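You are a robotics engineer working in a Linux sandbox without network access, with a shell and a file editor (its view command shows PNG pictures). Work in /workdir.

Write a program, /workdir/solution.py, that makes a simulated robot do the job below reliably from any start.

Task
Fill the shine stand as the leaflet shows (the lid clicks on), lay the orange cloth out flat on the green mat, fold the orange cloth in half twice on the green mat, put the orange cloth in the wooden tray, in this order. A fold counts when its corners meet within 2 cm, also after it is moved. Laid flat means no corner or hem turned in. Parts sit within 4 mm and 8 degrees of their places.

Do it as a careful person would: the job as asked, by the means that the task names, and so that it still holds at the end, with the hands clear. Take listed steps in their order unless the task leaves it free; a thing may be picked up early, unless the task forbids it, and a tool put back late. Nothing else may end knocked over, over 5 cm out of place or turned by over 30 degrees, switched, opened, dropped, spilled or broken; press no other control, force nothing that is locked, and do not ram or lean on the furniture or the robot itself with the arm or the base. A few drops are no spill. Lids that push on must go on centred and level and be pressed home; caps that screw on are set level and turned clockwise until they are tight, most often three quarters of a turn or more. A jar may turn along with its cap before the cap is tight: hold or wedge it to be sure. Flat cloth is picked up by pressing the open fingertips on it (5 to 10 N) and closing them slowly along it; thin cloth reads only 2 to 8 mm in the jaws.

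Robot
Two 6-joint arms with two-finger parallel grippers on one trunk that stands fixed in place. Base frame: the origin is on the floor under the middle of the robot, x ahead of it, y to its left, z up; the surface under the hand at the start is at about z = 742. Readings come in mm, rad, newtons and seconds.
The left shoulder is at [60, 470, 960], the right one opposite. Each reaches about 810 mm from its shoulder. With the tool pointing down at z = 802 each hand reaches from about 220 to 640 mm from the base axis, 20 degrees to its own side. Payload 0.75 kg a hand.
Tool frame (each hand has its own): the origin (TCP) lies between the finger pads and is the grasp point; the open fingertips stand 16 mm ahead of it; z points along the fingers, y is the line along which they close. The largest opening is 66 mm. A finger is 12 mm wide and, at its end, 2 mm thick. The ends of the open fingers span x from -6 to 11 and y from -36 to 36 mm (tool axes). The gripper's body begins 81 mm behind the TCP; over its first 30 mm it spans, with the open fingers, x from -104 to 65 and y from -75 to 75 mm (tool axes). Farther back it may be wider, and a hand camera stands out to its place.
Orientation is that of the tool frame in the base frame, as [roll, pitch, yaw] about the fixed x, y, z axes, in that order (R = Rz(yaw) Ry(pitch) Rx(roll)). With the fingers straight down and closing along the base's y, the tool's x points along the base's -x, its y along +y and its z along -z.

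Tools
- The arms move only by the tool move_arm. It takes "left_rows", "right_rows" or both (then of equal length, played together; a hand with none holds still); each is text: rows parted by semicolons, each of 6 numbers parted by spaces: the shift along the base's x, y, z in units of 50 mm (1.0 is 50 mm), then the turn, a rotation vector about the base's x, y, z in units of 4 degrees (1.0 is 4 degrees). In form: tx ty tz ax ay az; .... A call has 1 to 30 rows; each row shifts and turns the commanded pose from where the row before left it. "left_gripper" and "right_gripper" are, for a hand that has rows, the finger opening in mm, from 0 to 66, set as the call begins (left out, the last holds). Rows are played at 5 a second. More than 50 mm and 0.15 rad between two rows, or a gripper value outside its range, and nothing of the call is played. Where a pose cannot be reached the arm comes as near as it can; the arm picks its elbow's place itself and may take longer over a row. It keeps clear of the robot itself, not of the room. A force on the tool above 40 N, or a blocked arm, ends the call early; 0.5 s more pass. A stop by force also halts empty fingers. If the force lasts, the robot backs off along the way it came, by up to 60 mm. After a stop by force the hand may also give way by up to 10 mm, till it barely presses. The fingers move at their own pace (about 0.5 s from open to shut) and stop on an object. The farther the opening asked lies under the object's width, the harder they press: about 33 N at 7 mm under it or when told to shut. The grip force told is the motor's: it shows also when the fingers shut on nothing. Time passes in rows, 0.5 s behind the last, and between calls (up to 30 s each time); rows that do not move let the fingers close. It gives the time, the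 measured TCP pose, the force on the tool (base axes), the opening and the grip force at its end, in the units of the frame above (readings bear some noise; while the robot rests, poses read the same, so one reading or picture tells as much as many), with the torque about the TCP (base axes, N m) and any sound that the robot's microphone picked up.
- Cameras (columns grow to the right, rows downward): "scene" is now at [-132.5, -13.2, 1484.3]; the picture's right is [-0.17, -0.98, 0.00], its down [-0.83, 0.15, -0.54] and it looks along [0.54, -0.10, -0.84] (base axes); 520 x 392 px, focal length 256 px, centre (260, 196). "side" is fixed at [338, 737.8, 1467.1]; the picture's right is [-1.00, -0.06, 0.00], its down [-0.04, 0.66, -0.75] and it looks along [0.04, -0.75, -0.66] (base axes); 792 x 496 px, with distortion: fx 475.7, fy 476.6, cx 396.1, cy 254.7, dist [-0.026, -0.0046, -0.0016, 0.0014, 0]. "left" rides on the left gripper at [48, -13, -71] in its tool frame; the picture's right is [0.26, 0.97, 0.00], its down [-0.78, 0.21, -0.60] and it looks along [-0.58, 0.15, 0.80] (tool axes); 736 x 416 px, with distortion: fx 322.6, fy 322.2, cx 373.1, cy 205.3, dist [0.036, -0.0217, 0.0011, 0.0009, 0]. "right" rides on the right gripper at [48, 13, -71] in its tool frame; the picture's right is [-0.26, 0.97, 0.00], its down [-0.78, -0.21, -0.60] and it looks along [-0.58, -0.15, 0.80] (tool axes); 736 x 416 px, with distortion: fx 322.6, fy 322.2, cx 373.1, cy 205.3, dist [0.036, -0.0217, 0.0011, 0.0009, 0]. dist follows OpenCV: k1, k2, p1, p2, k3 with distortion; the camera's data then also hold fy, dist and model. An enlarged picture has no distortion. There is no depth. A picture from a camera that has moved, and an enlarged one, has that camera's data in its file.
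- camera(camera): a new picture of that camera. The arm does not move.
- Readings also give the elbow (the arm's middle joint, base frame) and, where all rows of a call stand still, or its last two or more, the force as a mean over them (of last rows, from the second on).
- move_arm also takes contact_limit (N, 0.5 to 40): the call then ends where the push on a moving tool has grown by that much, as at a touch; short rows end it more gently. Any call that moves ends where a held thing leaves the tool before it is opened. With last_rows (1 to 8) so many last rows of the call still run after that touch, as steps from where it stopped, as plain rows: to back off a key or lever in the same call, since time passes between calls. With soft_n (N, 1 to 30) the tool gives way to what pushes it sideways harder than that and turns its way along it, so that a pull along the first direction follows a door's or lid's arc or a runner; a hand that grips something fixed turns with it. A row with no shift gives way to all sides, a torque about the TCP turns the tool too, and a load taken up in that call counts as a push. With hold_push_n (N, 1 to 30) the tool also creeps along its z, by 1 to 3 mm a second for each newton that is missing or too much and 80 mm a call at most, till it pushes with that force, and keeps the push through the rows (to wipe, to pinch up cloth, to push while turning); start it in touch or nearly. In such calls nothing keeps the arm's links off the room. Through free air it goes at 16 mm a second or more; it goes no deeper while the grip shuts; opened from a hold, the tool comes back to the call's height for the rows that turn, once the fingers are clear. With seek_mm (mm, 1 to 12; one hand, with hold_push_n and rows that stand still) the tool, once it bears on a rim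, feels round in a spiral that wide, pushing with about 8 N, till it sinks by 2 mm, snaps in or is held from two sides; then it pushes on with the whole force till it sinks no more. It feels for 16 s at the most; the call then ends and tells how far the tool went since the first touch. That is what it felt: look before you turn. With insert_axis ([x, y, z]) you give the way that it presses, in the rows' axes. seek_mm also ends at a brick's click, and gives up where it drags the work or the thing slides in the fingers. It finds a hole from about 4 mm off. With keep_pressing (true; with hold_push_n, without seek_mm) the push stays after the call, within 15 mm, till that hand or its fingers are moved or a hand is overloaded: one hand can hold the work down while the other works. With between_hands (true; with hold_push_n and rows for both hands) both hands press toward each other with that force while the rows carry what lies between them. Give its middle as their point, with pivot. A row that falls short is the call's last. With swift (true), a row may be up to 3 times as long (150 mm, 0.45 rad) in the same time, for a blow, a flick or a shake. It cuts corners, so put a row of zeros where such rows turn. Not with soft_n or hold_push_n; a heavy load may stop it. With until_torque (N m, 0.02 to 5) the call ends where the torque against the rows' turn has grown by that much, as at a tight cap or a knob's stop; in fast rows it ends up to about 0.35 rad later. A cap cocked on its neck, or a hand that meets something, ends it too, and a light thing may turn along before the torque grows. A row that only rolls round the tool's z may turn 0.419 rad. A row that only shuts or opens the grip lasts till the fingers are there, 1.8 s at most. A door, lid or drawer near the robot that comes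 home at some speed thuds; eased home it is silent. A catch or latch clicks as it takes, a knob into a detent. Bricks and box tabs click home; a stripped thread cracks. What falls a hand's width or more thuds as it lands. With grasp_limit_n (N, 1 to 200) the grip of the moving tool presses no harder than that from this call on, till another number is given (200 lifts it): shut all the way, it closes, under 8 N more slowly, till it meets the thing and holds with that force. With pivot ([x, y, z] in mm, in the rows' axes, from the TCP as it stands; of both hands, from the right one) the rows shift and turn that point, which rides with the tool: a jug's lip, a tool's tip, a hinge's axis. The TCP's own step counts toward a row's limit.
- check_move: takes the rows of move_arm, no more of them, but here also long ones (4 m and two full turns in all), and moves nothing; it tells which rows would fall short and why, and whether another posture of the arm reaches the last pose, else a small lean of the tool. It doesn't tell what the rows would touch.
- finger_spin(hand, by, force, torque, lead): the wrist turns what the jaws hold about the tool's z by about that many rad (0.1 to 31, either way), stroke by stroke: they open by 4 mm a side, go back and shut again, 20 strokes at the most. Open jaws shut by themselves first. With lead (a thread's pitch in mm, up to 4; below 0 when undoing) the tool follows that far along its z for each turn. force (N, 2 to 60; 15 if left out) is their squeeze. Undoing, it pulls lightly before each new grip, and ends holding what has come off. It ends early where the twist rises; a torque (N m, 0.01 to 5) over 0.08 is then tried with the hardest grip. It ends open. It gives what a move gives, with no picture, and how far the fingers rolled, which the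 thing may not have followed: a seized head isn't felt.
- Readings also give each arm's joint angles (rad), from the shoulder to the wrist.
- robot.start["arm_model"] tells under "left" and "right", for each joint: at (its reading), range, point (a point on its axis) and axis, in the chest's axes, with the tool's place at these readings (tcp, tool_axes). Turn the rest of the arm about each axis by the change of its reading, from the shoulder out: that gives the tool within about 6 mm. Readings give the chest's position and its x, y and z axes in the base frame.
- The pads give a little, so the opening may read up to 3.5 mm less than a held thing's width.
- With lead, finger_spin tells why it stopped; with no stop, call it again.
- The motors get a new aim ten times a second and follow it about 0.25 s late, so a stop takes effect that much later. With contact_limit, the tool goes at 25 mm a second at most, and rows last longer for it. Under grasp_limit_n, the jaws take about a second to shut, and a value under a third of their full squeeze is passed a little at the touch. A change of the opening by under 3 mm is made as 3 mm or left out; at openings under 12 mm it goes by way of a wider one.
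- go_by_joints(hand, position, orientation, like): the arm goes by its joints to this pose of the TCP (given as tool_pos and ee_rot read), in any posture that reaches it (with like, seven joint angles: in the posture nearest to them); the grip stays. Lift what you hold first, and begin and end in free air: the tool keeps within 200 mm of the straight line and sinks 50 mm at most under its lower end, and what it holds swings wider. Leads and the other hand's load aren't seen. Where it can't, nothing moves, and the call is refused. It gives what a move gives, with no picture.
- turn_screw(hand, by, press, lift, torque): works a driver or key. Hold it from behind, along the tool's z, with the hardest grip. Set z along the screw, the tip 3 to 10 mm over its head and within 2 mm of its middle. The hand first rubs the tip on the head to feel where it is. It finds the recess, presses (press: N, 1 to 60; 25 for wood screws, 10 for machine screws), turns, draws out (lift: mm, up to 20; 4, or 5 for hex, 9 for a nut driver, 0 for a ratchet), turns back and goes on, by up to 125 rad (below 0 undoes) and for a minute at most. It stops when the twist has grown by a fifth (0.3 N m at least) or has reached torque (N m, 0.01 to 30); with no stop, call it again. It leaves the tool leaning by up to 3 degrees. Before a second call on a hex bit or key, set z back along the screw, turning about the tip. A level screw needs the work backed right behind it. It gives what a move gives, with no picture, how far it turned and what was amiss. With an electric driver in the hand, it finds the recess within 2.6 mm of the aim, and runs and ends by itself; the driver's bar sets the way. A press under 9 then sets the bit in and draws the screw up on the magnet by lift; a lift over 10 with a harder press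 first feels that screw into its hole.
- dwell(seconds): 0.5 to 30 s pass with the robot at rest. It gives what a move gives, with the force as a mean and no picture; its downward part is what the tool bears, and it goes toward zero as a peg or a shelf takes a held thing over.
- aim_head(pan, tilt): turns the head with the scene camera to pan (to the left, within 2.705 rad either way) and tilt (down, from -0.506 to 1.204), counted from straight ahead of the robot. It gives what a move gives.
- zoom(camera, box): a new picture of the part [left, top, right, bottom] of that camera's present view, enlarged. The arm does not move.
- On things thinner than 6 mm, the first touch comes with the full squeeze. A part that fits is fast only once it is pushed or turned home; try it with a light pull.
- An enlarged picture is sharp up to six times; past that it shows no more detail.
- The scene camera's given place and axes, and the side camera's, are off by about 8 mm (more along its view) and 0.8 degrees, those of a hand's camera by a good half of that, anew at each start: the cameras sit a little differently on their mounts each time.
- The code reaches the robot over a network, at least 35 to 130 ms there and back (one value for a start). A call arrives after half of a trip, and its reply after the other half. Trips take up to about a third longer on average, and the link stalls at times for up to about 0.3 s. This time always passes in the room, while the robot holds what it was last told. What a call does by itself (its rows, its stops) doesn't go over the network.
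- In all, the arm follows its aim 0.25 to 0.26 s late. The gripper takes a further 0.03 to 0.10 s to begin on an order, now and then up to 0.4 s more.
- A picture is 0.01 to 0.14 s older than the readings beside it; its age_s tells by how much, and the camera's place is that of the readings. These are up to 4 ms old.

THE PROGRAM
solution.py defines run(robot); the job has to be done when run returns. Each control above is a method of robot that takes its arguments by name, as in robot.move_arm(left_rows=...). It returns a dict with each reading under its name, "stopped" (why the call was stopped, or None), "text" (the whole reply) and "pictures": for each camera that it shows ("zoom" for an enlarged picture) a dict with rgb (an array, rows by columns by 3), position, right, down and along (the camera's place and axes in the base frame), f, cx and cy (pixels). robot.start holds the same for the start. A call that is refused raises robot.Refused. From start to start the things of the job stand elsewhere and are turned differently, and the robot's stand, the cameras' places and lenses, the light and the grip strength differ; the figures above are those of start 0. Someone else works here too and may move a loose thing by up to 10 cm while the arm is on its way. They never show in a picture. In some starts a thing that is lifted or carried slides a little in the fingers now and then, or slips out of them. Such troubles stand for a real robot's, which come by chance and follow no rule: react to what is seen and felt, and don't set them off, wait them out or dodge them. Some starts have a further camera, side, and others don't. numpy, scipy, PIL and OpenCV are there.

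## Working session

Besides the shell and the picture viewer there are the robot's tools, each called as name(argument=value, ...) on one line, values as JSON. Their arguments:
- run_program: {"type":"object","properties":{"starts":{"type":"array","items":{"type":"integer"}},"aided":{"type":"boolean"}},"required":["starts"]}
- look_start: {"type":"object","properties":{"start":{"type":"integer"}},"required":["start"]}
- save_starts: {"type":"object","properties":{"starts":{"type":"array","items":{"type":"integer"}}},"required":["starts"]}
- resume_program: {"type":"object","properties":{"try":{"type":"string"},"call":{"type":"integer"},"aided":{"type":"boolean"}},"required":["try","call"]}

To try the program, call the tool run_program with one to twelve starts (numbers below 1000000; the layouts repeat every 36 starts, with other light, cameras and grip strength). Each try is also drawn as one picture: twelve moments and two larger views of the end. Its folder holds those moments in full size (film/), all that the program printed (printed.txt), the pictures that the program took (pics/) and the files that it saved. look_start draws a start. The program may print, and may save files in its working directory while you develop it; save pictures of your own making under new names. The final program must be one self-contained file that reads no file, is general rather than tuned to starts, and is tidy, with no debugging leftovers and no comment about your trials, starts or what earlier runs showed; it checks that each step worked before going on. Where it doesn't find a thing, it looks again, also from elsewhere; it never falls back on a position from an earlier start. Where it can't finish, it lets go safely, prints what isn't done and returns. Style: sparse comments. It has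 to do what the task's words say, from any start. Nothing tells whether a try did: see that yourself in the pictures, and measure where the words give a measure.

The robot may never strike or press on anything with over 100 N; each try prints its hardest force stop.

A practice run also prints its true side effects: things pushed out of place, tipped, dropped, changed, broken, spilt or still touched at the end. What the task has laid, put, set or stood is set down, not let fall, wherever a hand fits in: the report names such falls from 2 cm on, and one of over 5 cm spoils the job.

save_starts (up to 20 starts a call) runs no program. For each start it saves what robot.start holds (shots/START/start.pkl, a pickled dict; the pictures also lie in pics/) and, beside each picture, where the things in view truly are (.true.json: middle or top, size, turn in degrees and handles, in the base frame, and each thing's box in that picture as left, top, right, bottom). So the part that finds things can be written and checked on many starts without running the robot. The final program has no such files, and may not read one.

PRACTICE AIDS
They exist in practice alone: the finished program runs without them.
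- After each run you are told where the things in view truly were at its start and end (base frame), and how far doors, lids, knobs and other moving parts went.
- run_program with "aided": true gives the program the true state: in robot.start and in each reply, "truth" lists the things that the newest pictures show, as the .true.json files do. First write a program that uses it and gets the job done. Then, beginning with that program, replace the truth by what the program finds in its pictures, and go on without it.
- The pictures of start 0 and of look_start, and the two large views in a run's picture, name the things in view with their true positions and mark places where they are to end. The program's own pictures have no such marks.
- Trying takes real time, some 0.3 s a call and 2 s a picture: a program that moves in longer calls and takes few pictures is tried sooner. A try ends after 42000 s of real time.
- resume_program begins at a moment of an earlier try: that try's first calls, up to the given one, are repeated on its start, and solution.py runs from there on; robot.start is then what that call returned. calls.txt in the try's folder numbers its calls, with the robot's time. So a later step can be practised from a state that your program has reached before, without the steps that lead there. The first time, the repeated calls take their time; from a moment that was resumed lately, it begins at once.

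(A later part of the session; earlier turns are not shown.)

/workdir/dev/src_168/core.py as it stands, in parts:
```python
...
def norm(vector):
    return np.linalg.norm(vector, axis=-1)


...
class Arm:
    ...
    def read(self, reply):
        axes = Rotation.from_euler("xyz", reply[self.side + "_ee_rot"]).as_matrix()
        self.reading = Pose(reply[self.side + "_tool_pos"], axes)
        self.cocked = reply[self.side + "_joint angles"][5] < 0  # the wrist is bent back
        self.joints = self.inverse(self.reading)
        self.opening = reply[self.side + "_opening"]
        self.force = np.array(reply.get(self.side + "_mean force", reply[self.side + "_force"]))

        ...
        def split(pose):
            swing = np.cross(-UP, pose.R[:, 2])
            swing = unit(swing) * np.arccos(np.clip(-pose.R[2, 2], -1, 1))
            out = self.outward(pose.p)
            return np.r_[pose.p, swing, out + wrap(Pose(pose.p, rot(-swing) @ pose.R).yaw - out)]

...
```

```bash
cd /workdir && cat > tmp/pairs.py <<'E'
import sys,glob,re,json,numpy as np
np.set_printoptions(precision=1,suppress=True,linewidth=170)
for run in sys.argv[1:]:
    rows=[]
    for f in sorted(glob.glob('runs/%s_*/log.txt'%run),key=lambda f:int(f.split('start')[1].split('/')[0])):
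        t=open(f).read()
        g=lambda p:(re.findall(p,t) or [None])[-1]
        s=g(r'RESULT stow xy \d+ 3d \d+ (\S+)')
        if not s: print(f.split('/')[1],'none',g(r'TROUBLE.*')); continue
        c=np.array(json.loads(s),float); d=np.linalg.norm(c[:,None]-c[None],axis=-1); i,j=np.unravel_index(d.argmax(),d.shape)
        f1=g(r'RESULT f1 xy \d+ 3d (\d+ .*)')
        print(f.split('/')[1][4:].ljust(9),'f1',f1,'f2',g(r'RESULT f2 xy \d+ 3d (\d+)'),'pat',g(r'RESULT pat xy \d+ 3d (\d+)'),'END %.1f'%d.max(),(i,j),(c[[0,2,3]]-c[1]).astype(int).tolist(),'redo' if 'SAY' in t else '')
        if d.max()<25: rows.append(np.r_[(c[[0,2,3]]-c[1]).ravel(),(c[0]-c[3])[:2],d.max()])
    rows=np.array(rows); print(run,'mean',rows.mean(0)); print(run,'sd  ',rows.std(0))
E
python3 tmp/pairs.py 096 102 104 118 129 | sed 's/np.int64//g'
```

```text
start0    f1 12 [[4, -9, 2], [-7, -9, 3]] f2 16 pat 16 END 13.1 ((0), (1)) [[9, 3, 9], [11, 1, 0], [4, -7, 5]] 
start1    f1 8 [[4, -6, 2], [-1, -6, 1]] f2 17 pat 12 END 17.3 ((0), (3)) [[13, -4, 7], [6, -1, 1], [-4, -1, 6]] 
start2    f1 10 [[5, -8, 2], [4, -9, 1]] f2 19 pat 15 END 14.2 ((0), (3)) [[4, 5, 4], [3, -1, 1], [-5, -6, 4]] 
start3    f1 11 [[-4, -9, -2], [4, -8, 0]] f2 20 pat 15 END 13.6 ((0), (3)) [[7, 8, 4], [6, 0, 1], [3, -5, 5]] redo
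start4    f1 7 [[3, -5, 2], [2, -6, 2]] f2 13 pat 12 END 10.6 ((0), (1)) [[4, 4, 9], [4, 0, 1], [-5, 0, 6]] 
start6    f1 13 [[0, -10, 1], [6, -10, 1]] f2 14 pat 12 END 11.4 ((0), (3)) [[7, 5, 6], [3, 1, 1], [-3, 0, 4]] 
start9    f1 10 [[6, -7, 2], [4, -7, 1]] f2 21 pat 13 END 10.3 ((0), (3)) [[6, 4, 5], [3, -1, 1], [-3, -1, 4]] 
start10   f1 8 [[4, -6, 2], [0, -7, 1]] f2 15 pat 13 END 12.5 ((0), (3)) [[10, 0, 6], [5, 0, 1], [-2, -3, 4]] 
start11   f1 9 [[6, -3, 2], [-2, -8, 0]] f2 15 pat 12 END 12.4 ((0), (1)) [[10, -2, 7], [7, -3, 0], [-2, -2, 6]] 
start14   f1 9 [[1, -6, 2], [-3, -8, 0]] f2 17 pat 13 END 11.6 ((0), (3)) [[8, 4, 7], [6, -2, 0], [-3, 2, 4]] 
start15   f1 10 [[4, -7, 2], [5, -8, 1]] f2 20 pat 15 END 16.1 ((0), (3)) [[4, 6, 8], [2, 0, 1], [-11, 1, 5]] 
start17   f1 9 [[3, -7, 2], [3, -8, 1]] f2 19 pat 16 END 15.2 ((0), (3)) [[2, 9, 7], [3, -1, 0], [-8, -2, 4]] 
096 mean [ 7.   3.5  6.6  4.9 -0.6  0.7 -3.2 -2.   4.8 10.2  5.5 13.2]
096 sd   [3.1 3.7 1.6 2.4 1.1 0.5 3.9 2.7 0.8 3.5 4.7 2.1]
start452  f1 13 [[3, -9, 2], [6, -10, 1]] f2 17 pat 15 END 9.3 ((0), (3)) [[5, 5, 4], [2, -1, 1], [-1, -2, 3]] 
start457  f1 10 [[7, -5, 2], [-2, -5, 1]] f2 13 pat 13 END 13.7 ((0), (3)) [[5, 4, 8], [2, -1, 1], [-8, 2, 4]] 
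start464  f1 9 [[6, -5, 2], [4, -6, 1]] f2 17 pat 11 END 10.5 ((0), (3)) [[2, 6, 7], [2, -1, 1], [-7, 1, 5]] redo
start476  f1 9 [[8, -2, 3], [-4, -6, 0]] f2 11 pat 12 END 14.0 ((0), (1)) [[13, -1, 5], [9, -4, 0], [0, -3, 4]] 
start488  f1 10 [[6, -7, 2], [1, -7, 1]] f2 19 pat 14 END 12.9 ((0), (3)) [[3, 6, 8], [3, 0, 1], [-8, 0, 5]] 
start493  f1 15 [[-8, -3, 4], [-15, -2, -1]] f2 18 pat 20 END 24.2 ((0), (1)) [[22, -8, 6], [19, -4, 0], [16, -9, 3]] 
start500  f1 11 [[2, -8, 2], [-3, -10, 0]] f2 16 pat 11 END 14.2 ((0), (3)) [[12, 4, 6], [7, 1, 1], [-1, -1, 3]] 
start512  f1 9 [[6, -6, 2], [2, -5, 2]] f2 15 pat 12 END 14.3 ((0), (1)) [[12, 6, 5], [6, -1, 1], [3, -2, 3]] 
start536  f1 10 [[5, -2, 3], [-6, -7, 0]] f2 17 pat 16 END 18.1 ((1), (3)) [[17, 2, 0], [13, -3, 0], [13, -12, 4]] 
start660  f1 9 [[4, -5, 2], [-3, -8, 0]] f2 12 pat 12 END 14.6 ((0), (1)) [[14, 1, 4], [6, -1, 1], [6, 0, 2]] 
102_start696 none TROUBLE the bottle was not found
start732  f1 8 [[2, -6, 2], [-2, -7, 0]] f2 17 pat 16 END 14.8 ((0), (1)) [[12, 7, 5], [4, -2, 0], [1, 5, 3]] 
102 mean [10.6  2.9  5.3  6.6 -1.5  0.6  1.3 -1.9  3.5  9.4  4.8 14.6]
102 sd   [5.9 4.2 2.1 5.1 1.5 0.5 7.6 4.6 0.9 3.  3.7 3.7]
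start720  f1 13 [[4, -8, 2], [2, -13, 0]] f2 15 pat 13 END 12.4 ((0), (1)) [[11, 3, 5], [4, 0, 1], [1, -4, 3]] 
start721  f1 17 [[6, -9, 2], [13, -10, 2]] f2 16 pat 16 END 13.6 ((0), (3)) [[-2, 11, 5], [0, 0, 2], [-10, 0, 4]] 
start723  f1 14 [[1, -9, 2], [7, -11, 2]] f2 19 pat 18 END 15.6 ((0), (3)) [[10, 2, 4], [0, 1, 2], [0, -10, 4]] 
start725  f1 11 [[10, -4, 2], [4, -6, 0]] f2 17 pat 14 END 14.2 ((0), (3)) [[5, 2, 4], [2, -2, 1], [-5, -8, 3]] 
start728  f1 12 [[6, -8, 2], [6, -9, 0]] f2 16 pat 16 END 10.8 ((0), (1)) [[10, 1, 4], [4, 0, 1], [2, -6, 3]] 
start733  f1 12 [[6, -6, 2], [7, -9, 2]] f2 17 pat 13 END 12.2 ((0), (3)) [[5, 3, 4], [1, -2, 1], [-2, -7, 3]] 
start735  f1 11 [[1, -6, 2], [4, -9, 0]] f2 13 pat 12 END 11.9 ((0), (3)) [[9, 0, 5], [1, -1, 1], [-2, -4, 3]] 
start745  f1 11 [[6, -8, 2], [3, -8, 0]] f2 17 pat 21 END 17.0 ((0), (3)) [[8, 3, 1], [1, -1, 1], [-3, -9, 6]] 
start752  f1 12 [[2, -10, 5], [0, -8, 1]] f2 14 pat 12 END 13.5 ((0), (1)) [[10, 1, 9], [5, -2, 0], [0, -3, 6]] 
start768  f1 10 [[6, -6, 2], [4, -8, 2]] f2 16 pat 14 END 14.4 ((0), (3)) [[8, 5, 4], [3, -3, 1], [-5, -1, 3]] 
start781  f1 11 [[4, -10, 2], [5, -8, 0]] f2 12 pat 12 END 11.6 ((0), (1)) [[10, 3, 5], [0, 1, 2], [0, -2, 3]] 
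start788  f1 11 [[6, -8, 2], [2, -10, 0]] f2 16 pat 16 END 14.9 ((0), (3)) [[8, 4, 2], [2, -2, 1], [3, -10, 3]] redo
104 mean [ 7.7  3.2  4.3  1.9 -0.9  1.2 -1.8 -5.3  3.7  9.4  8.5 13.5]
104 sd   [3.4 2.7 1.8 1.7 1.3 0.6 3.5 3.3 1.1 2.  3.3 1.7]
start900  f1 15 [[2, -6, 2], [8, -12, 2]] f2 17 pat 16 END 14.9 ((0), (3)) [[4, 4, 5], [2, -1, 1], [-7, -6, 4]] 
start901  f1 12 [[8, -6, 2], [6, -9, 1]] f2 19 pat 18 END 16.2 ((0), (3)) [[6, 4, 4], [1, -2, 1], [-2, -10, 5]] 
start902  f1 10 [[8, -5, 2], [3, -8, 2]] f2 15 pat 13 END 13.7 ((0), (3)) [[7, 7, 5], [4, -1, 1], [-6, 3, 3]] 
start903  f1 10 [[7, -6, 2], [-5, -5, 0]] f2 17 pat 17 END 17.2 ((0), (3)) [[5, 3, 6], [6, -3, 0], [-5, -11, 5]] 
start904  f1 12 [[4, -8, 2], [5, -10, 1]] f2 17 pat 14 END 14.9 ((0), (3)) [[6, 5, 4], [3, -1, 1], [-8, 0, 3]] 
start905  f1 9 [[6, -6, 2], [0, -8, 2]] f2 15 pat 12 END 11.5 ((0), (1)) [[9, 6, 4], [5, -1, 1], [1, 0, 3]] 
start906  f1 13 [[2, -8, 2], [5, -12, 1]] f2 16 pat 15 END 13.0 ((0), (3)) [[9, 4, 3], [4, -2, 1], [2, -7, 3]] 
start907  f1 9 [[8, -3, 2], [-1, -9, 0]] f2 15 pat 14 END 14.2 ((0), (3)) [[7, 0, 6], [5, -2, 0], [-7, -2, 5]] 
start908  f1 11 [[4, -5, 2], [-7, -8, 0]] f2 17 pat 15 END 17.2 ((0), (1)) [[14, 1, 10], [13, -4, 0], [5, -2, 7]] 
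start909  f1 9 [[5, -3, 2], [-4, -8, 0]] f2 14 pat 14 END 13.8 ((0), (1)) [[9, 3, 10], [9, -2, 0], [-2, -3, 6]] 
start910  f1 10 [[6, -5, 2], [4, -8, 1]] f2 12 pat 14 END 13.6 ((0), (3)) [[6, 4, 4], [2, -2, 1], [-7, 0, 3]] 
start911  f1 10 [[9, -2, 2], [0, -9, 1]] f2 15 pat 15 END 14.1 ((0), (3)) [[7, 3, 6], [4, -2, 0], [-6, -2, 4]] 
118 mean [ 7.4  3.7  5.6  4.8 -1.9  0.6 -3.5 -3.3  4.2 10.9  7.  14.5]
118 sd   [2.5 1.8 2.2 3.2 0.9 0.5 4.1 4.1 1.3 2.4 4.  1.6]
start936  f1 15 [[5, -8, 2], [8, -12, 2]] f2 17 pat 16 END 16.4 ((0), (3)) [[1, 5, 7], [1, -2, 1], [-10, -7, 5]] 
start937  f1 11 [[7, -5, 2], [7, -7, 1]] f2 14 pat 14 END 15.4 ((0), (3)) [[8, 3, 6], [3, 1, 1], [-6, -3, 4]] 
start938  f1 10 [[9, -4, 2], [1, -8, 1]] f2 13 pat 12 END 14.1 ((0), (3)) [[6, 6, 5], [3, -2, 1], [-7, 1, 3]] 
start939  f1 11 [[4, -6, 2], [6, -8, 1]] f2 17 pat 16 END 13.9 ((0), (3)) [[7, 1, 4], [3, -4, 1], [-5, -6, 3]] 
start940  f1 12 [[6, -5, 2], [2, -11, 1]] f2 15 pat 14 END 14.9 ((0), (3)) [[8, 2, 6], [5, 0, 1], [-5, -5, 4]] 
start941  f1 8 [[5, -5, 2], [-3, -6, 0]] f2 20 pat 19 END 17.2 ((2), (3)) [[3, -1, 9], [5, 0, 0], [-10, -6, 6]] 
start942  f1 14 [[3, -9, 2], [9, -10, 2]] f2 23 pat 21 END 14.2 ((0), (2)) [[11, -3, 5], [-2, 1, 1], [1, -12, 4]] 
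start943  f1 11 [[8, -7, 2], [4, -8, 1]] f2 22 pat 15 END 12.7 ((0), (1)) [[9, 8, 4], [4, -2, 1], [-2, 2, 3]] 
start944  f1 11 [[6, -6, 2], [3, -10, 1]] f2 14 pat 14 END 14.6 ((0), (3)) [[6, 5, 4], [3, -2, 1], [-8, 1, 4]] 
start945  f1 10 [[6, -7, 2], [2, -8, 0]] f2 18 pat 18 END 16.8 ((0), (3)) [[2, 5, 8], [3, -1, 1], [-13, -2, 5]] 
start946  f1 13 [[9, -8, 2], [5, -9, 1]] f2 16 pat 14 END 15.0 ((0), (3)) [[9, -1, 5], [0, -2, 2], [-1, -12, 3]] 
start947  f1 11 [[5, -6, 2], [5, -9, 1]] f2 17 pat 12 END 12.1 ((0), (3)) [[8, 4, 5], [2, -1, 1], [-3, -1, 4]] 
129 mean [ 6.5  2.8  5.7  2.5 -1.2  1.  -5.8 -4.2  4.  12.2  7.  14.8]
129 sd   [2.9 3.2 1.5 1.9 1.4 0.4 3.9 4.5 0.9 1.6 2.4 1.5]
```

```bash
cd /workdir && for r in 104 118 129; do for f in runs/${r}_*/log.txt; do echo "$(echo $f | cut -d/ -f2) $(grep -h 'RESULT f2\|RESULT pat\|RESULT face\|RESULT stow' $f | tail -4 | cut -d' ' -f2-6 | tr '\n' '|') $(grep -h 'TR held' $f | tail -1 | cut -c1-70)"; done; done
```

```text
104_start720 f2 xy 11 3d 15|pat xy 11 3d 13|face xy 13 3d 14|stow xy 12 3d 12| TR held [26,18] [[24,-3,18],[17,0,13]] 2.3
104_start721 f2 xy 14 3d 16|pat xy 15 3d 16|face xy 14 3d 15|stow xy 14 3d 14| TR held [10,22] [[7,-1,24],[3,1,15]] 2.2
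104_start723 f2 xy 17 3d 19|pat xy 18 3d 18|face xy 16 3d 17|stow xy 16 3d 16| TR held [23,24] [[20,-4,22],[13,-2,14]] 2.4
104_start725 f2 xy 13 3d 17|pat xy 13 3d 14|face xy 14 3d 14|stow xy 14 3d 14| TR held [22,16] [[22,-1,16],[18,1,7]] 2.3
104_start728 f2 xy 16 3d 16|pat xy 16 3d 16|face xy 15 3d 16|stow xy 11 3d 11| TR held [28,19] [[25,-5,18],[18,0,12]] 2.4
104_start733 f2 xy 13 3d 17|pat xy 13 3d 13|face xy 13 3d 13|stow xy 12 3d 12| TR held [24,19] [[21,-6,18],[16,0,13]] 2.4
104_start735 f2 xy 11 3d 13|pat xy 11 3d 12|face xy 11 3d 11|stow xy 12 3d 12| TR held [26,20] [[22,-6,18],[17,-2,14]] 2.5
104_start745 f2 xy 17 3d 17|pat xy 21 3d 21|face xy 19 3d 20|stow xy 16 3d 17| TR held [27,19] [[24,-5,17],[18,-1,8]] 2.5
104_start752 f2 xy 13 3d 14|pat xy 11 3d 12|face xy 13 3d 13|stow xy 11 3d 13| TR held [27,21] [[25,-4,20],[19,0,13]] 2.4
104_start768 f2 xy 14 3d 16|pat xy 14 3d 14|face xy 14 3d 14|stow xy 14 3d 14| TR held [28,25] [[26,-5,19],[21,-1,11]] 2.5
104_start781 f2 xy 10 3d 12|pat xy 11 3d 12|face xy 11 3d 11|stow xy 11 3d 12| TR held [26,22] [[23,-5,20],[17,-1,12]] 2.1
104_start788 f2 xy 16 3d 16|pat xy 16 3d 16|face xy 18 3d 18|stow xy 15 3d 15| TR held [27,20] [[23,-5,18],[19,0,13]] 2.3
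118_start900 f2 xy 15 3d 17|pat xy 15 3d 16|face xy 14 3d 15|stow xy 15 3d 15| TR held [26,20] [[22,-6,17],[15,0,10]] 2.4
118_start901 f2 xy 17 3d 19|pat xy 18 3d 18|face xy 18 3d 18|stow xy 16 3d 16| TR held [27,27] [[24,-5,18],[17,0,11]] 2.4
118_start902 f2 xy 13 3d 15|pat xy 13 3d 13|face xy 13 3d 13|stow xy 14 3d 14| TR held [26,20] [[24,-4,19],[20,-1,11]] 2.3
118_start903 f2 xy 15 3d 17|pat xy 16 3d 17|face xy 17 3d 17|stow xy 17 3d 17| TR held [28,25] [[25,-5,18],[23,3,9]] 2.4
118_start904 f2 xy 15 3d 17|pat xy 14 3d 14|face xy 15 3d 15|stow xy 15 3d 15| TR held [28,27] [[25,-5,18],[18,-1,10]] 2.6
118_start905 f2 xy 10 3d 15|pat xy 11 3d 12|face xy 10 3d 11|stow xy 11 3d 12| TR held [26,20] [[22,-5,19],[19,0,11]] 2.4
118_start906 f2 xy 15 3d 16|pat xy 15 3d 15|face xy 15 3d 15|stow xy 13 3d 13| TR held [23,15] [[23,-1,15],[15,1,11]] 2.3
118_start907 f2 xy 13 3d 15|pat xy 14 3d 14|face xy 13 3d 14|stow xy 14 3d 14| TR held [25,18] [[22,-4,17],[20,0,9]] 2.4
118_start908 f2 xy 14 3d 17|pat xy 15 3d 15|face xy 14 3d 15|stow xy 14 3d 17| TR held [31,22] [[28,-6,17],[29,-3,13]] 2.5
118_start909 f2 xy 12 3d 14|pat xy 13 3d 14|face xy 13 3d 14|stow xy 13 3d 14| TR held [24,19] [[23,-2,19],[20,1,12]] 2.4
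118_start910 f2 xy 12 3d 12|pat xy 14 3d 14|face xy 13 3d 14|stow xy 14 3d 14| TR held [26,18] [[25,-2,17],[22,1,8]] 2.4
118_start911 f2 xy 13 3d 15|pat xy 14 3d 15|face xy 14 3d 14|stow xy 14 3d 14| TR held [24,20] [[21,-5,18],[18,0,9]] 2.3
129_start936 f2 xy 15 3d 17|pat xy 15 3d 16|face xy 17 3d 17|stow xy 16 3d 16| TR held [25,23] [[24,-4,16],[16,0,10]] 2.4
129_start937 f2 xy 13 3d 14|pat xy 14 3d 14|face xy 13 3d 14|stow xy 15 3d 15| TR held [24,17] [[23,-3,16],[16,1,9]] 2.3
129_start938 f2 xy 12 3d 13|pat xy 12 3d 12|face xy 13 3d 13|stow xy 14 3d 14| TR held [25,20] [[22,-5,17],[18,-1,9]] 2.3
129_start939 f2 xy 14 3d 17|pat xy 15 3d 16|face xy 16 3d 16|stow xy 14 3d 14| TR held [24,19] [[21,-6,17],[16,0,10]] 2.3
129_start940 f2 xy 14 3d 15|pat xy 14 3d 14|face xy 14 3d 14|stow xy 15 3d 15| TR held [20,17] [[19,-1,17],[16,1,9]] 2.4
129_start941 f2 xy 19 3d 20|pat xy 18 3d 19|face xy 18 3d 19|stow xy 16 3d 17| TR held [25,18] [[23,-4,17],[20,1,7]] 2.5
129_start942 f2 xy 21 3d 23|pat xy 20 3d 21|face xy 21 3d 22|stow xy 14 3d 14| TR held [19,21] [[18,-2,20],[10,1,14]] 2.5
129_start943 f2 xy 16 3d 22|pat xy 14 3d 15|face xy 15 3d 15|stow xy 13 3d 13| TR held [27,21] [[25,-4,19],[18,-1,13]] 2.3
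129_start944 f2 xy 13 3d 14|pat xy 13 3d 14|face xy 13 3d 14|stow xy 15 3d 15| TR held [22,16] [[22,-1,17],[18,2,9]] 2.4
129_start945 f2 xy 17 3d 18|pat xy 17 3d 18|face xy 17 3d 18|stow xy 17 3d 17| TR held [26,23] [[25,-4,16],[19,0,6]] 2.3
129_start946 f2 xy 15 3d 16|pat xy 14 3d 14|face xy 15 3d 15|stow xy 15 3d 15| TR held [24,17] [[21,-3,16],[15,1,10]] 2.5
129_start947 f2 xy 13 3d 17|pat xy 12 3d 12|face xy 12 3d 13|stow xy 12 3d 12| TR held [27,21] [[24,-4,20],[18,-1,13]] 2.4
```

```bash
cd /workdir; cmp solution.py dev/solution_168.py && echo same
```

```text
same
```

run_program(starts=[1033,1034,1035,1036,1037,1038,1039,1040,1041,1042,1043,1044])

```text
start 1033: the program ran to its end; ended at 530 s after 341 calls; force stops 0; side effects: none; picture: runs/169_start1033/film.png
truly, at the start (base frame, mm): small wax tin middle [346.0, 109.0, 754.0], turned 102.0 degrees; white lotion bottle middle [346.0, 324.0, 775.0], turned -108.0 degrees; red shine brush middle [435.0, 107.0, 756.0], turned -115.0 degrees; dauber middle [455.0, 280.0, 797.0], turned -90.0 degrees; blue tin lid middle [374.0, 229.0, 745.0], turned 83.0 degrees; orange cloth middle [559.0, -182.0, 752.0], its own corners [[654.0, -90.0, 743.0], [704.0, -241.0, 743.0], [505.0, -317.0, 743.0], [396.0, -73.0, 743.0]], 53% lying open; green mat top [545.0, -150.0, 742.0], turned -90.0 degrees; wooden tray top [515.0, -500.0, 745.0], turned -90.0 degrees; steel shank middle [405.0, 400.0, 762.0], turned 0.0 degrees; cork filler middle [510.0, 400.0, 762.0], turned 0.0 degrees
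truly, at the end (base frame, mm): small wax tin middle [545.0, 225.0, 762.0], turned 132.0 degrees; white lotion bottle middle [545.0, 131.0, 783.0], turned -94.0 degrees; red shine brush middle [606.0, 200.0, 763.0], turned -90.0 degrees; dauber middle [606.0, 109.0, 801.0], turned -90.0 degrees; blue tin lid middle [545.0, 225.0, 774.0], turned 69.0 degrees; orange cloth middle [512.0, -489.0, 750.0], its own corners [[602.0, -416.0, 752.0], [593.0, -418.0, 746.0], [597.0, -420.0, 747.0], [590.0, -420.0, 750.0]], 26% lying open; green mat top [545.0, -150.0, 742.0], turned -90.0 degrees; wooden tray top [515.0, -500.0, 745.0], turned -90.0 degrees; pale heel lift middle [405.0, 491.0, 763.0], turned -90.0 degrees; steel shank middle [405.0, 400.0, 762.0], turned 0.0 degrees; dark heel lift middle [405.0, 586.0, 763.0], turned -90.0 degrees; dark heel lift middle [510.0, 491.0, 763.0], turned -90.0 degrees; cork filler middle [510.0, 400.0, 762.0], turned 0.0 degrees; wooden tray middle [515.0, -500.0, 753.0], turned -90.0 degrees; pale heel lift middle [510.0, 586.0, 763.0], turned -90.0 degrees; steel toe plate middle [616.0, 488.0, 761.0], turned -90.0 degrees
The job is done.

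start 1034: the program ran to its end; ended at 450 s after 301 calls; force stops 0; side effects: none; picture: runs/169_start1034/film.png
truly, at the start (base frame, mm): small wax tin middle [342.0, 179.0, 754.0], turned -85.0 degrees; white lotion bottle middle [315.0, 358.0, 775.0], turned -38.0 degrees; red shine brush middle [418.0, 159.0, 756.0], turned -105.0 degrees; dauber middle [405.0, 330.0, 797.0], turned -90.0 degrees; blue tin lid middle [312.0, 263.0, 745.0], turned 88.0 degrees; orange cloth middle [500.0, -114.0, 753.0], its own corners [[598.0, -27.0, 744.0], [644.0, -178.0, 743.0], [432.0, -249.0, 743.0], [340.0, -5.0, 743.0]], 51% lying open; green mat top [495.0, -100.0, 742.0], turned -90.0 degrees; wooden tray top [465.0, -450.0, 745.0], turned -90.0 degrees; cork filler middle [460.0, 450.0, 762.0], turned 0.0 degrees; steel shank middle [355.0, 450.0, 762.0], turned 0.0 degrees; dark heel lift middle [460.0, 541.0, 763.0], turned -90.0 degrees; pale heel lift middle [355.0, 541.0, 763.0], turned -90.0 degrees; steel toe plate middle [566.0, 538.0, 761.0], turned -90.0 degrees; wooden tray middle [465.0, -450.0, 753.0], turned -90.0 degrees
truly, at the end (base frame, mm): small wax tin middle [495.0, 275.0, 762.0], turned -55.0 degrees; white lotion bottle middle [496.0, 181.0, 783.0], turned -51.0 degrees; red shine brush middle [557.0, 249.0, 763.0], turned -90.0 degrees; dauber middle [555.0, 159.0, 801.0], turned -106.0 degrees; blue tin lid middle [495.0, 275.0, 774.0], turned 103.0 degrees; orange cloth middle [458.0, -440.0, 750.0], its own corners [[544.0, -368.0, 752.0], [543.0, -372.0, 746.0], [547.0, -371.0, 747.0], [535.0, -374.0, 750.0]], 26% lying open; green mat top [495.0, -100.0, 742.0], turned -90.0 degrees; wooden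 tray top [465.0, -450.0, 745.0], turned -90.0 degrees; steel shank middle [355.0, 450.0, 762.0], turned 0.0 degrees; pale heel lift middle [355.0, 541.0, 763.0], turned -90.0 degrees; cork filler middle [460.0, 450.0, 762.0], turned 0.0 degrees; dark heel lift middle [355.0, 636.0, 763.0], turned -90.0 degrees; dark heel lift middle [460.0, 541.0, 763.0], turned -90.0 degrees; wooden tray middle [465.0, -450.0, 753.0], turned -90.0 degrees; pale heel lift middle [460.0, 636.0, 763.0], turned -90.0 degrees; steel toe plate middle [566.0, 538.0, 761.0], turned -90.0 degrees
The job is done.

start 1035: the program ran to its end; ended at 494 s after 320 calls; force stops 0; side effects: none; picture: runs/169_start1035/film.png
truly, at the start (base frame, mm): small wax tin middle [407.0, 178.0, 754.0], turned -120.0 degrees; white lotion bottle middle [264.0, 356.0, 775.0], turned 29.0 degrees; red shine brush middle [343.0, 288.0, 755.0], turned 103.0 degrees; dauber middle [405.0, 330.0, 797.0], turned -90.0 degrees; blue tin lid middle [471.0, 369.0, 745.0], turned -26.0 degrees; orange cloth middle [546.0, -109.0, 753.0], its own corners [[622.0, 0.0, 744.0], [702.0, -137.0, 743.0], [510.0, -255.0, 743.0], [362.0, -41.0, 743.0]], 52% lying open; green mat top [495.0, -100.0, 742.0], turned -90.0 degrees; wooden tray top [465.0, -450.0, 745.0], turned -90.0 degrees; steel shank middle [355.0, 450.0, 762.0], turned 0.0 degrees; cork filler middle [460.0, 450.0, 762.0], turned 0.0 degrees; pale heel lift middle [355.0, 541.0, 763.0], turned -90.0 degrees; dark heel lift middle [460.0, 541.0, 763.0], turned -90.0 degrees
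truly, at the end (base frame, mm): small wax tin middle [495.0, 276.0, 762.0], turned -105.0 degrees; white lotion bottle middle [496.0, 181.0, 783.0], turned 29.0 degrees; red shine brush middle [555.0, 250.0, 763.0], turned 90.0 degrees; dauber middle [556.0, 159.0, 801.0], turned -91.0 degrees; blue tin lid middle [495.0, 276.0, 774.0], turned -131.0 degrees; orange cloth middle [463.0, -448.0, 750.0], its own corners [[555.0, -378.0, 752.0], [546.0, -379.0, 746.0], [549.0, -379.0, 747.0], [547.0, -387.0, 750.0]], 26% lying open; green mat top [495.0, -100.0, 742.0], turned -90.0 degrees; wooden tray top [465.0, -450.0, 745.0], turned -90.0 degrees; steel shank middle [355.0, 450.0, 762.0], turned 0.0 degrees; pale heel lift middle [355.0, 541.0, 763.0], turned -90.0 degrees; dark heel lift middle [355.0, 636.0, 763.0], turned -90.0 degrees; cork filler middle [460.0, 450.0, 762.0], turned 0.0 degrees; dark heel lift middle [460.0, 541.0, 763.0], turned -90.0 degrees; wooden tray middle [465.0, -450.0, 753.0], turned -90.0 degrees; pale heel lift middle [460.0, 636.0, 763.0], turned -90.0 degrees; steel toe plate middle [566.0, 538.0, 761.0], turned -90.0 degrees
The job is done.

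start 1036: the program ran to its end; ended at 505 s after 319 calls; force stops 0; side effects: none; picture: runs/169_start1036/film.png
truly, at the start (base frame, mm): small wax tin middle [283.0, 187.0, 754.0], turned 21.0 degrees; white lotion bottle middle [306.0, 346.0, 775.0], turned 44.0 degrees; red shine brush middle [392.0, 196.0, 755.0], turned -83.0 degrees; dauber middle [405.0, 330.0, 797.0], turned -90.0 degrees; blue tin lid middle [300.0, 276.0, 745.0], turned -86.0 degrees; orange cloth middle [530.0, -153.0, 753.0], its own corners [[618.0, -53.0, 744.0], [681.0, -199.0, 743.0], [481.0, -293.0, 743.0], [353.0, -61.0, 743.0]], 52% lying open; green mat top [495.0, -100.0, 742.0], turned -90.0 degrees; wooden tray top [465.0, -450.0, 745.0], turned -90.0 degrees; steel shank middle [355.0, 450.0, 762.0], turned 0.0 degrees; cork filler middle [460.0, 450.0, 762.0], turned 0.0 degrees
truly, at the end (base frame, mm): small wax tin middle [495.0, 276.0, 762.0], turned 37.0 degrees; white lotion bottle middle [496.0, 181.0, 783.0], turned 43.0 degrees; red shine brush middle [555.0, 251.0, 763.0], turned -90.0 degrees; dauber middle [555.0, 159.0, 801.0], turned -91.0 degrees; blue tin lid middle [495.0, 276.0, 774.0], turned -85.0 degrees; orange cloth middle [461.0, -443.0, 750.0], its own corners [[553.0, -372.0, 751.0], [543.0, -373.0, 746.0], [545.0, -374.0, 747.0], [542.0, -376.0, 750.0]], 25% lying open; green mat top [495.0, -100.0, 742.0], turned -90.0 degrees; wooden tray top [465.0, -450.0, 745.0], turned -90.0 degrees; steel shank middle [355.0, 450.0, 762.0], turned 0.0 degrees; pale heel lift middle [355.0, 541.0, 763.0], turned -90.0 degrees; dark heel lift middle [355.0, 636.0, 763.0], turned -90.0 degrees; cork filler middle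 [460.0, 450.0, 762.0], turned 0.0 degrees; dark heel lift middle [460.0, 541.0, 763.0], turned -90.0 degrees; wooden tray middle [465.0, -450.0, 753.0], turned -90.0 degrees; pale heel lift middle [460.0, 636.0, 763.0], turned -90.0 degrees; steel toe plate middle [566.0, 538.0, 761.0], turned -90.0 degrees
The job is done.

start 1037: the program ran to its end; ended at 515 s after 319 calls; force stops 0; side effects: none; picture: runs/169_start1037/film.png
truly, at the start (base frame, mm): small wax tin middle [329.0, 15.0, 756.0], turned -61.0 degrees; white lotion bottle middle [286.0, 327.0, 775.0], turned -36.0 degrees; red shine brush middle [354.0, 156.0, 755.0], turned -96.0 degrees; dauber middle [355.0, 280.0, 797.0], turned -90.0 degrees; blue tin lid middle [241.0, 224.0, 745.0], turned -93.0 degrees; orange cloth middle [492.0, -171.0, 752.0], its own corners [[568.0, -63.0, 743.0], [647.0, -200.0, 743.0], [462.0, -315.0, 743.0], [307.0, -102.0, 743.0]], 52% lying open; green mat top [445.0, -150.0, 742.0], turned -90.0 degrees; wooden tray top [415.0, -500.0, 745.0], turned -90.0 degrees; steel shank middle [305.0, 400.0, 762.0], turned 0.0 degrees; cork filler middle [410.0, 400.0, 762.0], turned 0.0 degrees
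truly, at the end (base frame, mm): small wax tin middle [445.0, 226.0, 762.0], turned -1.0 degrees; white lotion bottle middle [445.0, 131.0, 783.0], turned -51.0 degrees; red shine brush middle [506.0, 200.0, 763.0], turned -90.0 degrees; dauber middle [506.0, 108.0, 801.0], turned -108.0 degrees; blue tin lid middle [445.0, 226.0, 774.0], turned -124.0 degrees; orange cloth middle [411.0, -493.0, 750.0], its own corners [[498.0, -416.0, 751.0], [493.0, -421.0, 746.0], [495.0, -423.0, 747.0], [487.0, -423.0, 749.0]], 26% lying open; green mat top [445.0, -150.0, 742.0], turned -90.0 degrees; wooden tray top [415.0, -500.0, 745.0], turned -90.0 degrees; pale heel lift middle [305.0, 491.0, 763.0], turned -90.0 degrees; steel shank middle [305.0, 400.0, 762.0], turned 0.0 degrees; dark heel lift middle [305.0, 586.0, 763.0], turned -90.0 degrees; dark heel lift middle [410.0, 491.0, 763.0], turned -90.0 degrees; cork filler middle [410.0, 400.0, 762.0], turned 0.0 degrees; wooden tray middle [415.0, -500.0, 753.0], turned -90.0 degrees; pale heel lift middle [410.0, 586.0, 763.0], turned -90.0 degrees; steel toe plate middle [516.0, 488.0, 761.0], turned -90.0 degrees
The job is done.

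start 1038: the program ran to its end; ended at 475 s after 309 calls; force stops 0; side effects: none; picture: runs/169_start1038/film.png
truly, at the start (base frame, mm): small wax tin middle [253.0, 162.0, 754.0], turned -27.0 degrees; white lotion bottle middle [424.0, 355.0, 775.0], turned 69.0 degrees; red shine brush middle [330.0, 236.0, 755.0], turned -81.0 degrees; dauber middle [355.0, 330.0, 797.0], turned -90.0 degrees; blue tin lid middle [237.0, 317.0, 745.0], turned 12.0 degrees; orange cloth middle [464.0, -90.0, 753.0], its own corners [[583.0, -28.0, 744.0], [589.0, -185.0, 743.0], [360.0, -202.0, 743.0], [339.0, 63.0, 743.0]], 53% lying open; green mat top [445.0, -100.0, 742.0], turned -90.0 degrees; wooden tray top [415.0, -450.0, 745.0], turned -90.0 degrees; cork filler middle [410.0, 450.0, 762.0], turned 0.0 degrees; steel shank middle [305.0, 450.0, 762.0], turned 0.0 degrees; dark heel lift middle [410.0, 541.0, 763.0], turned -90.0 degrees; pale heel lift middle [305.0, 541.0, 763.0], turned -90.0 degrees; steel toe plate middle [516.0, 538.0, 761.0], turned -90.0 degrees
truly, at the end (base frame, mm): small wax tin middle [445.0, 276.0, 762.0], turned -54.0 degrees; white lotion bottle middle [446.0, 180.0, 783.0], turned 57.0 degrees; red shine brush middle [505.0, 251.0, 763.0], turned -90.0 degrees; dauber middle [505.0, 160.0, 801.0], turned -108.0 degrees; blue tin lid middle [445.0, 276.0, 774.0], turned -2.0 degrees; orange cloth middle [413.0, -448.0, 750.0], its own corners [[505.0, -377.0, 752.0], [495.0, -375.0, 746.0], [496.0, -376.0, 747.0], [497.0, -390.0, 750.0]], 26% lying open; green mat top [445.0, -100.0, 742.0], turned -90.0 degrees; wooden tray top [415.0, -450.0, 745.0], turned -90.0 degrees; steel shank middle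 [305.0, 450.0, 762.0], turned 0.0 degrees; pale heel lift middle [305.0, 541.0, 763.0], turned -90.0 degrees; cork filler middle [410.0, 450.0, 762.0], turned 0.0 degrees; dark heel lift middle [410.0, 541.0, 763.0], turned -90.0 degrees; wooden tray middle [415.0, -450.0, 753.0], turned -90.0 degrees; dark heel lift middle [305.0, 636.0, 763.0], turned -90.0 degrees; pale heel lift middle [410.0, 636.0, 763.0], turned -90.0 degrees; steel toe plate middle [516.0, 538.0, 761.0], turned -90.0 degrees
The job is done.

start 1039: the program ran to its end; ended at 468 s after 309 calls; force stops 0; side effects: none; picture: runs/169_start1039/film.png
truly, at the start (base frame, mm): small wax tin middle [326.0, 119.0, 754.0], turned -82.0 degrees; white lotion bottle middle [517.0, 304.0, 775.0], turned -161.0 degrees; red shine brush middle [414.0, 168.0, 755.0], turned -89.0 degrees; dauber middle [405.0, 280.0, 797.0], turned -90.0 degrees; blue tin lid middle [334.0, 221.0, 745.0], turned 97.0 degrees; orange cloth middle [544.0, -204.0, 753.0], its own corners [[621.0, -93.0, 743.0], [698.0, -231.0, 743.0], [509.0, -349.0, 743.0], [361.0, -131.0, 743.0]], 53% lying open; green mat top [495.0, -150.0, 742.0], turned -90.0 degrees; wooden tray top [465.0, -500.0, 745.0], turned -90.0 degrees; steel shank middle [355.0, 400.0, 762.0], turned 0.0 degrees; cork filler middle [460.0, 400.0, 762.0], turned 0.0 degrees
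truly, at the end (base frame, mm): small wax tin middle [495.0, 226.0, 762.0], turned -97.0 degrees; white lotion bottle middle [495.0, 129.0, 783.0], turned -176.0 degrees; red shine brush middle [556.0, 201.0, 763.0], turned -90.0 degrees; dauber middle [556.0, 110.0, 801.0], turned -91.0 degrees; blue tin lid middle [495.0, 226.0, 774.0], turned 67.0 degrees; orange cloth middle [458.0, -493.0, 750.0], its own corners [[547.0, -420.0, 752.0], [542.0, -420.0, 746.0], [544.0, -423.0, 746.0], [534.0, -430.0, 750.0]], 26% lying open; green mat top [495.0, -150.0, 742.0], turned -90.0 degrees; wooden tray top [465.0, -500.0, 745.0], turned -90.0 degrees; pale heel lift middle [355.0, 491.0, 763.0], turned -90.0 degrees; steel shank middle [355.0, 400.0, 762.0], turned 0.0 degrees; dark heel lift middle [355.0, 586.0, 763.0], turned -90.0 degrees; dark heel lift middle [460.0, 491.0, 763.0], turned -90.0 degrees; cork filler middle [460.0, 400.0, 762.0], turned 0.0 degrees; wooden tray middle [465.0, -500.0, 753.0], turned -90.0 degrees; pale heel lift middle [460.0, 586.0, 763.0], turned -90.0 degrees; steel toe plate middle [566.0, 488.0, 761.0], turned -90.0 degrees
The job is done.

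start 1040: the program ran to its end; ended at 501 s after 318 calls; force stops 0; side effects: none; picture: runs/169_start1040/film.png
truly, at the start (base frame, mm): small wax tin middle [475.0, 125.0, 754.0], turned 47.0 degrees; white lotion bottle middle [363.0, 171.0, 775.0], turned 76.0 degrees; red shine brush middle [460.0, 213.0, 755.0], turned 163.0 degrees; dauber middle [505.0, 280.0, 797.0], turned -90.0 degrees; blue tin lid middle [611.0, 325.0, 745.0], turned -119.0 degrees; orange cloth middle [557.0, -133.0, 753.0], its own corners [[646.0, -34.0, 744.0], [709.0, -179.0, 743.0], [503.0, -273.0, 743.0], [382.0, -41.0, 743.0]], 52% lying open; green mat top [595.0, -150.0, 742.0], turned -90.0 degrees; wooden tray top [565.0, -500.0, 745.0], turned -90.0 degrees; dark heel lift middle [455.0, 586.0, 763.0], turned -90.0 degrees; pale heel lift middle [455.0, 491.0, 763.0], turned -90.0 degrees; pale heel lift middle [560.0, 586.0, 763.0], turned -90.0 degrees; dark heel lift middle [560.0, 491.0, 763.0], turned -90.0 degrees; steel shank middle [455.0, 400.0, 762.0], turned 0.0 degrees; ribbed top piece middle [665.0, 586.0, 763.0], turned -90.0 degrees; leather midsole middle [590.0, 975.0, 762.0], turned 0.0 degrees; cork filler middle [560.0, 400.0, 762.0], turned 0.0 degrees
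truly, at the end (base frame, mm): small wax tin middle [595.0, 226.0, 762.0], turned 104.0 degrees; white lotion bottle middle [596.0, 130.0, 783.0], turned 91.0 degrees; red shine brush middle [655.0, 200.0, 763.0], turned 90.0 degrees; dauber middle [656.0, 109.0, 801.0], turned -3.0 degrees; blue tin lid middle [595.0, 226.0, 774.0], turned -90.0 degrees; orange cloth middle [563.0, -496.0, 750.0], its own corners [[652.0, -424.0, 753.0], [648.0, -427.0, 746.0], [651.0, -428.0, 747.0], [638.0, -428.0, 751.0]], 26% lying open; green mat top [595.0, -150.0, 742.0], turned -90.0 degrees; wooden tray top [565.0, -500.0, 745.0], turned -90.0 degrees; pale heel lift middle [455.0, 491.0, 763.0], turned -90.0 degrees; steel shank middle [455.0, 400.0, 762.0], turned 0.0 degrees; dark heel lift middle [455.0, 586.0, 763.0], turned -90.0 degrees; dark heel lift middle [560.0, 491.0, 763.0], turned -90.0 degrees; cork filler middle [560.0, 400.0, 762.0], turned 0.0 degrees; wooden tray middle [565.0, -500.0, 753.0], turned -90.0 degrees; pale heel lift middle [560.0, 586.0, 763.0], turned -90.0 degrees
The job is done.

start 1041: the program ran to its end; ended at 475 s after 302 calls; force stops 0; side effects: none; picture: runs/169_start1041/film.png
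truly, at the start (base frame, mm): small wax tin middle [288.0, 155.0, 754.0], turned -126.0 degrees; white lotion bottle middle [297.0, 330.0, 775.0], turned 93.0 degrees; red shine brush middle [396.0, 104.0, 756.0], turned -120.0 degrees; dauber middle [405.0, 280.0, 797.0], turned -90.0 degrees; blue tin lid middle [289.0, 248.0, 745.0], turned 141.0 degrees; orange cloth middle [500.0, -105.0, 752.0], its own corners [[599.0, -18.0, 744.0], [643.0, -170.0, 743.0], [437.0, -238.0, 743.0], [337.0, 7.0, 743.0]], 52% lying open; green mat top [495.0, -150.0, 742.0], turned -90.0 degrees; wooden tray top [465.0, -500.0, 745.0], turned -90.0 degrees; steel shank middle [355.0, 400.0, 762.0], turned 0.0 degrees; cork filler middle [460.0, 400.0, 762.0], turned 0.0 degrees; pale heel lift middle [355.0, 491.0, 763.0], turned -90.0 degrees
truly, at the end (base frame, mm): small wax tin middle [495.0, 225.0, 762.0], turned -110.0 degrees; white lotion bottle middle [495.0, 131.0, 783.0], turned 78.0 degrees; red shine brush middle [557.0, 199.0, 763.0], turned -90.0 degrees; dauber middle [556.0, 109.0, 801.0], turned -90.0 degrees; blue tin lid middle [495.0, 225.0, 774.0], turned 157.0 degrees; orange cloth middle [462.0, -492.0, 750.0], its own corners [[558.0, -422.0, 752.0], [546.0, -422.0, 746.0], [548.0, -424.0, 747.0], [547.0, -433.0, 750.0]], 25% lying open; green mat top [495.0, -150.0, 742.0], turned -90.0 degrees; wooden tray top [465.0, -500.0, 745.0], turned -90.0 degrees; pale heel lift middle [355.0, 491.0, 763.0], turned -90.0 degrees; steel shank middle [355.0, 400.0, 762.0], turned 0.0 degrees; dark heel lift middle [355.0, 586.0, 763.0], turned -90.0 degrees; dark heel lift middle [460.0, 491.0, 763.0], turned -90.0 degrees; cork filler middle [460.0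, 400.0, 762.0], turned 0.0 degrees; wooden tray middle [465.0, -500.0, 753.0], turned -90.0 degrees; pale heel lift middle [460.0, 586.0, 763.0], turned -90.0 degrees; steel toe plate middle [566.0, 488.0, 761.0], turned -90.0 degrees
The job is done.

start 1042: the program ran to its end; ended at 479 s after 314 calls; force stops 0; side effects: none; picture: runs/169_start1042/film.png
truly, at the start (base frame, mm): small wax tin middle [304.0, 125.0, 754.0], turned -18.0 degrees; white lotion bottle middle [326.0, 237.0, 775.0], turned 108.0 degrees; red shine brush middle [390.0, 90.0, 756.0], turned -84.0 degrees; dauber middle [405.0, 280.0, 797.0], turned -90.0 degrees; blue tin lid middle [396.0, 204.0, 745.0], turned 76.0 degrees; orange cloth middle [535.0, -139.0, 753.0], its own corners [[629.0, -45.0, 744.0], [683.0, -192.0, 743.0], [484.0, -274.0, 743.0], [360.0, -42.0, 743.0]], 50% lying open; green mat top [495.0, -150.0, 742.0], turned -90.0 degrees; wooden tray top [465.0, -500.0, 745.0], turned -90.0 degrees; wooden tray middle [465.0, -500.0, 753.0], turned -90.0 degrees
truly, at the end (base frame, mm): small wax tin middle [495.0, 226.0, 762.0], turned 61.0 degrees; white lotion bottle middle [495.0, 131.0, 783.0], turned 93.0 degrees; red shine brush middle [555.0, 201.0, 763.0], turned -90.0 degrees; dauber middle [556.0, 109.0, 801.0], turned -91.0 degrees; blue tin lid middle [495.0, 226.0, 774.0], turned 105.0 degrees; orange cloth middle [463.0, -496.0, 750.0], its own corners [[553.0, -420.0, 751.0], [544.0, -425.0, 746.0], [545.0, -426.0, 747.0], [540.0, -425.0, 749.0]], 26% lying open; green mat top [495.0, -150.0, 742.0], turned -90.0 degrees; wooden tray top [465.0, -500.0, 745.0], turned -90.0 degrees; pale heel lift middle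 [355.0, 491.0, 763.0], turned -90.0 degrees; steel shank middle [355.0, 400.0, 762.0], turned 0.0 degrees; dark heel lift middle [355.0, 586.0, 763.0], turned -90.0 degrees; dark heel lift middle [460.0, 491.0, 763.0], turned -90.0 degrees; cork filler middle [460.0, 400.0, 762.0], turned 0.0 degrees; wooden tray middle [465.0, -500.0, 753.0], turned -90.0 degrees; pale heel lift middle [460.0, 586.0, 763.0], turned -90.0 degrees; steel toe plate middle [566.0, 488.0, 761.0], turned -90.0 degrees
The job is done.

start 1043: the program ran to its end; ended at 512 s after 346 calls; force stops 0; side effects: none; picture: runs/169_start1043/film.png
truly, at the start (base frame, mm): small wax tin middle [312.0, 240.0, 754.0], turned 143.0 degrees; white lotion bottle middle [506.0, 360.0, 775.0], turned -153.0 degrees; red shine brush middle [405.0, 203.0, 755.0], turned -109.0 degrees; dauber middle [405.0, 330.0, 797.0], turned -90.0 degrees; blue tin lid middle [297.0, 331.0, 745.0], turned 24.0 degrees; orange cloth middle [479.0, -56.0, 753.0], its own corners [[543.0, 59.0, 744.0], [635.0, -70.0, 743.0], [458.0, -205.0, 743.0], [287.0, -5.0, 743.0]], 51% lying open; green mat top [495.0, -100.0, 742.0], turned -90.0 degrees; wooden tray top [465.0, -450.0, 745.0], turned -90.0 degrees; steel shank middle [355.0, 450.0, 762.0], turned 0.0 degrees; cork filler middle [460.0, 450.0, 762.0], turned 0.0 degrees; wooden tray middle [465.0, -450.0, 753.0], turned -90.0 degrees
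truly, at the end (base frame, mm): small wax tin middle [496.0, 275.0, 762.0], turned 140.0 degrees; white lotion bottle middle [495.0, 181.0, 783.0], turned -168.0 degrees; red shine brush middle [555.0, 251.0, 763.0], turned -90.0 degrees; dauber middle [556.0, 159.0, 801.0], turned -110.0 degrees; blue tin lid middle [496.0, 275.0, 774.0], turned 9.0 degrees; orange cloth middle [465.0, -448.0, 750.0], its own corners [[556.0, -378.0, 750.0], [549.0, -376.0, 746.0], [550.0, -378.0, 747.0], [542.0, -387.0, 749.0]], 26% lying open; green mat top [495.0, -100.0, 742.0], turned -90.0 degrees; wooden tray top [465.0, -450.0, 745.0], turned -90.0 degrees; steel shank middle [355.0, 450.0, 762.0], turned 0.0 degrees; pale heel lift middle [355.0, 541.0, 763.0], turned -90.0 degrees; cork filler middle [460.0, 450.0, 762.0], turned 0.0 degrees; dark heel lift middle [355.0, 636.0, 763.0], turned -90.0 degrees; dark heel lift middle [460.0, 541.0, 763.0], turned -90.0 degrees; wooden tray middle [465.0, -450.0, 753.0], turned -90.0 degrees; pale heel lift middle [460.0, 636.0, 763.0], turned -90.0 degrees; steel toe plate middle [566.0, 538.0, 761.0], turned -90.0 degrees
The job is done.

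start 1044: the program ran to its end; ended at 469 s after 307 calls; force stops 0; side effects: none; picture: runs/169_start1044/film.png
truly, at the start (base frame, mm): small wax tin middle [300.0, 303.0, 754.0], turned -103.0 degrees; white lotion bottle middle [324.0, 372.0, 775.0], turned -62.0 degrees; red shine brush middle [318.0, 179.0, 755.0], turned 57.0 degrees; dauber middle [405.0, 330.0, 797.0], turned -90.0 degrees; blue tin lid middle [480.0, 353.0, 745.0], turned -23.0 degrees; orange cloth middle [514.0, -100.0, 753.0], its own corners [[633.0, -42.0, 745.0], [636.0, -200.0, 743.0], [414.0, -211.0, 743.0], [396.0, 55.0, 743.0]], 52% lying open; green mat top [495.0, -100.0, 742.0], turned -90.0 degrees; wooden tray top [465.0, -450.0, 745.0], turned -90.0 degrees; steel shank middle [355.0, 450.0, 762.0], turned 0.0 degrees; cork filler middle [460.0, 450.0, 762.0], turned 0.0 degrees
truly, at the end (base frame, mm): small wax tin middle [495.0, 275.0, 762.0], turned -39.0 degrees; white lotion bottle middle [496.0, 180.0, 783.0], turned -76.0 degrees; red shine brush middle [556.0, 250.0, 763.0], turned 90.0 degrees; dauber middle [556.0, 160.0, 801.0], turned -104.0 degrees; blue tin lid middle [495.0, 275.0, 774.0], turned -96.0 degrees; orange cloth middle [463.0, -445.0, 750.0], its own corners [[552.0, -369.0, 753.0], [546.0, -373.0, 746.0], [547.0, -374.0, 747.0], [540.0, -376.0, 750.0]], 26% lying open; green mat top [495.0, -100.0, 742.0], turned -90.0 degrees; wooden tray top [465.0, -450.0, 745.0], turned -90.0 degrees; steel shank middle [355.0, 450.0, 762.0], turned 0.0 degrees; pale heel lift middle [355.0, 541.0, 763.0], turned -90.0 degrees; cork filler middle [460.0, 450.0, 762.0], turned 0.0 degrees; dark heel lift middle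 [355.0, 636.0, 763.0], turned -90.0 degrees; dark heel lift middle [460.0, 541.0, 763.0], turned -90.0 degrees; wooden tray middle [465.0, -450.0, 753.0], turned -90.0 degrees; pale heel lift middle [460.0, 636.0, 763.0], turned -90.0 degrees; steel toe plate middle [566.0, 538.0, 761.0], turned -90.0 degrees
The job is done.
```

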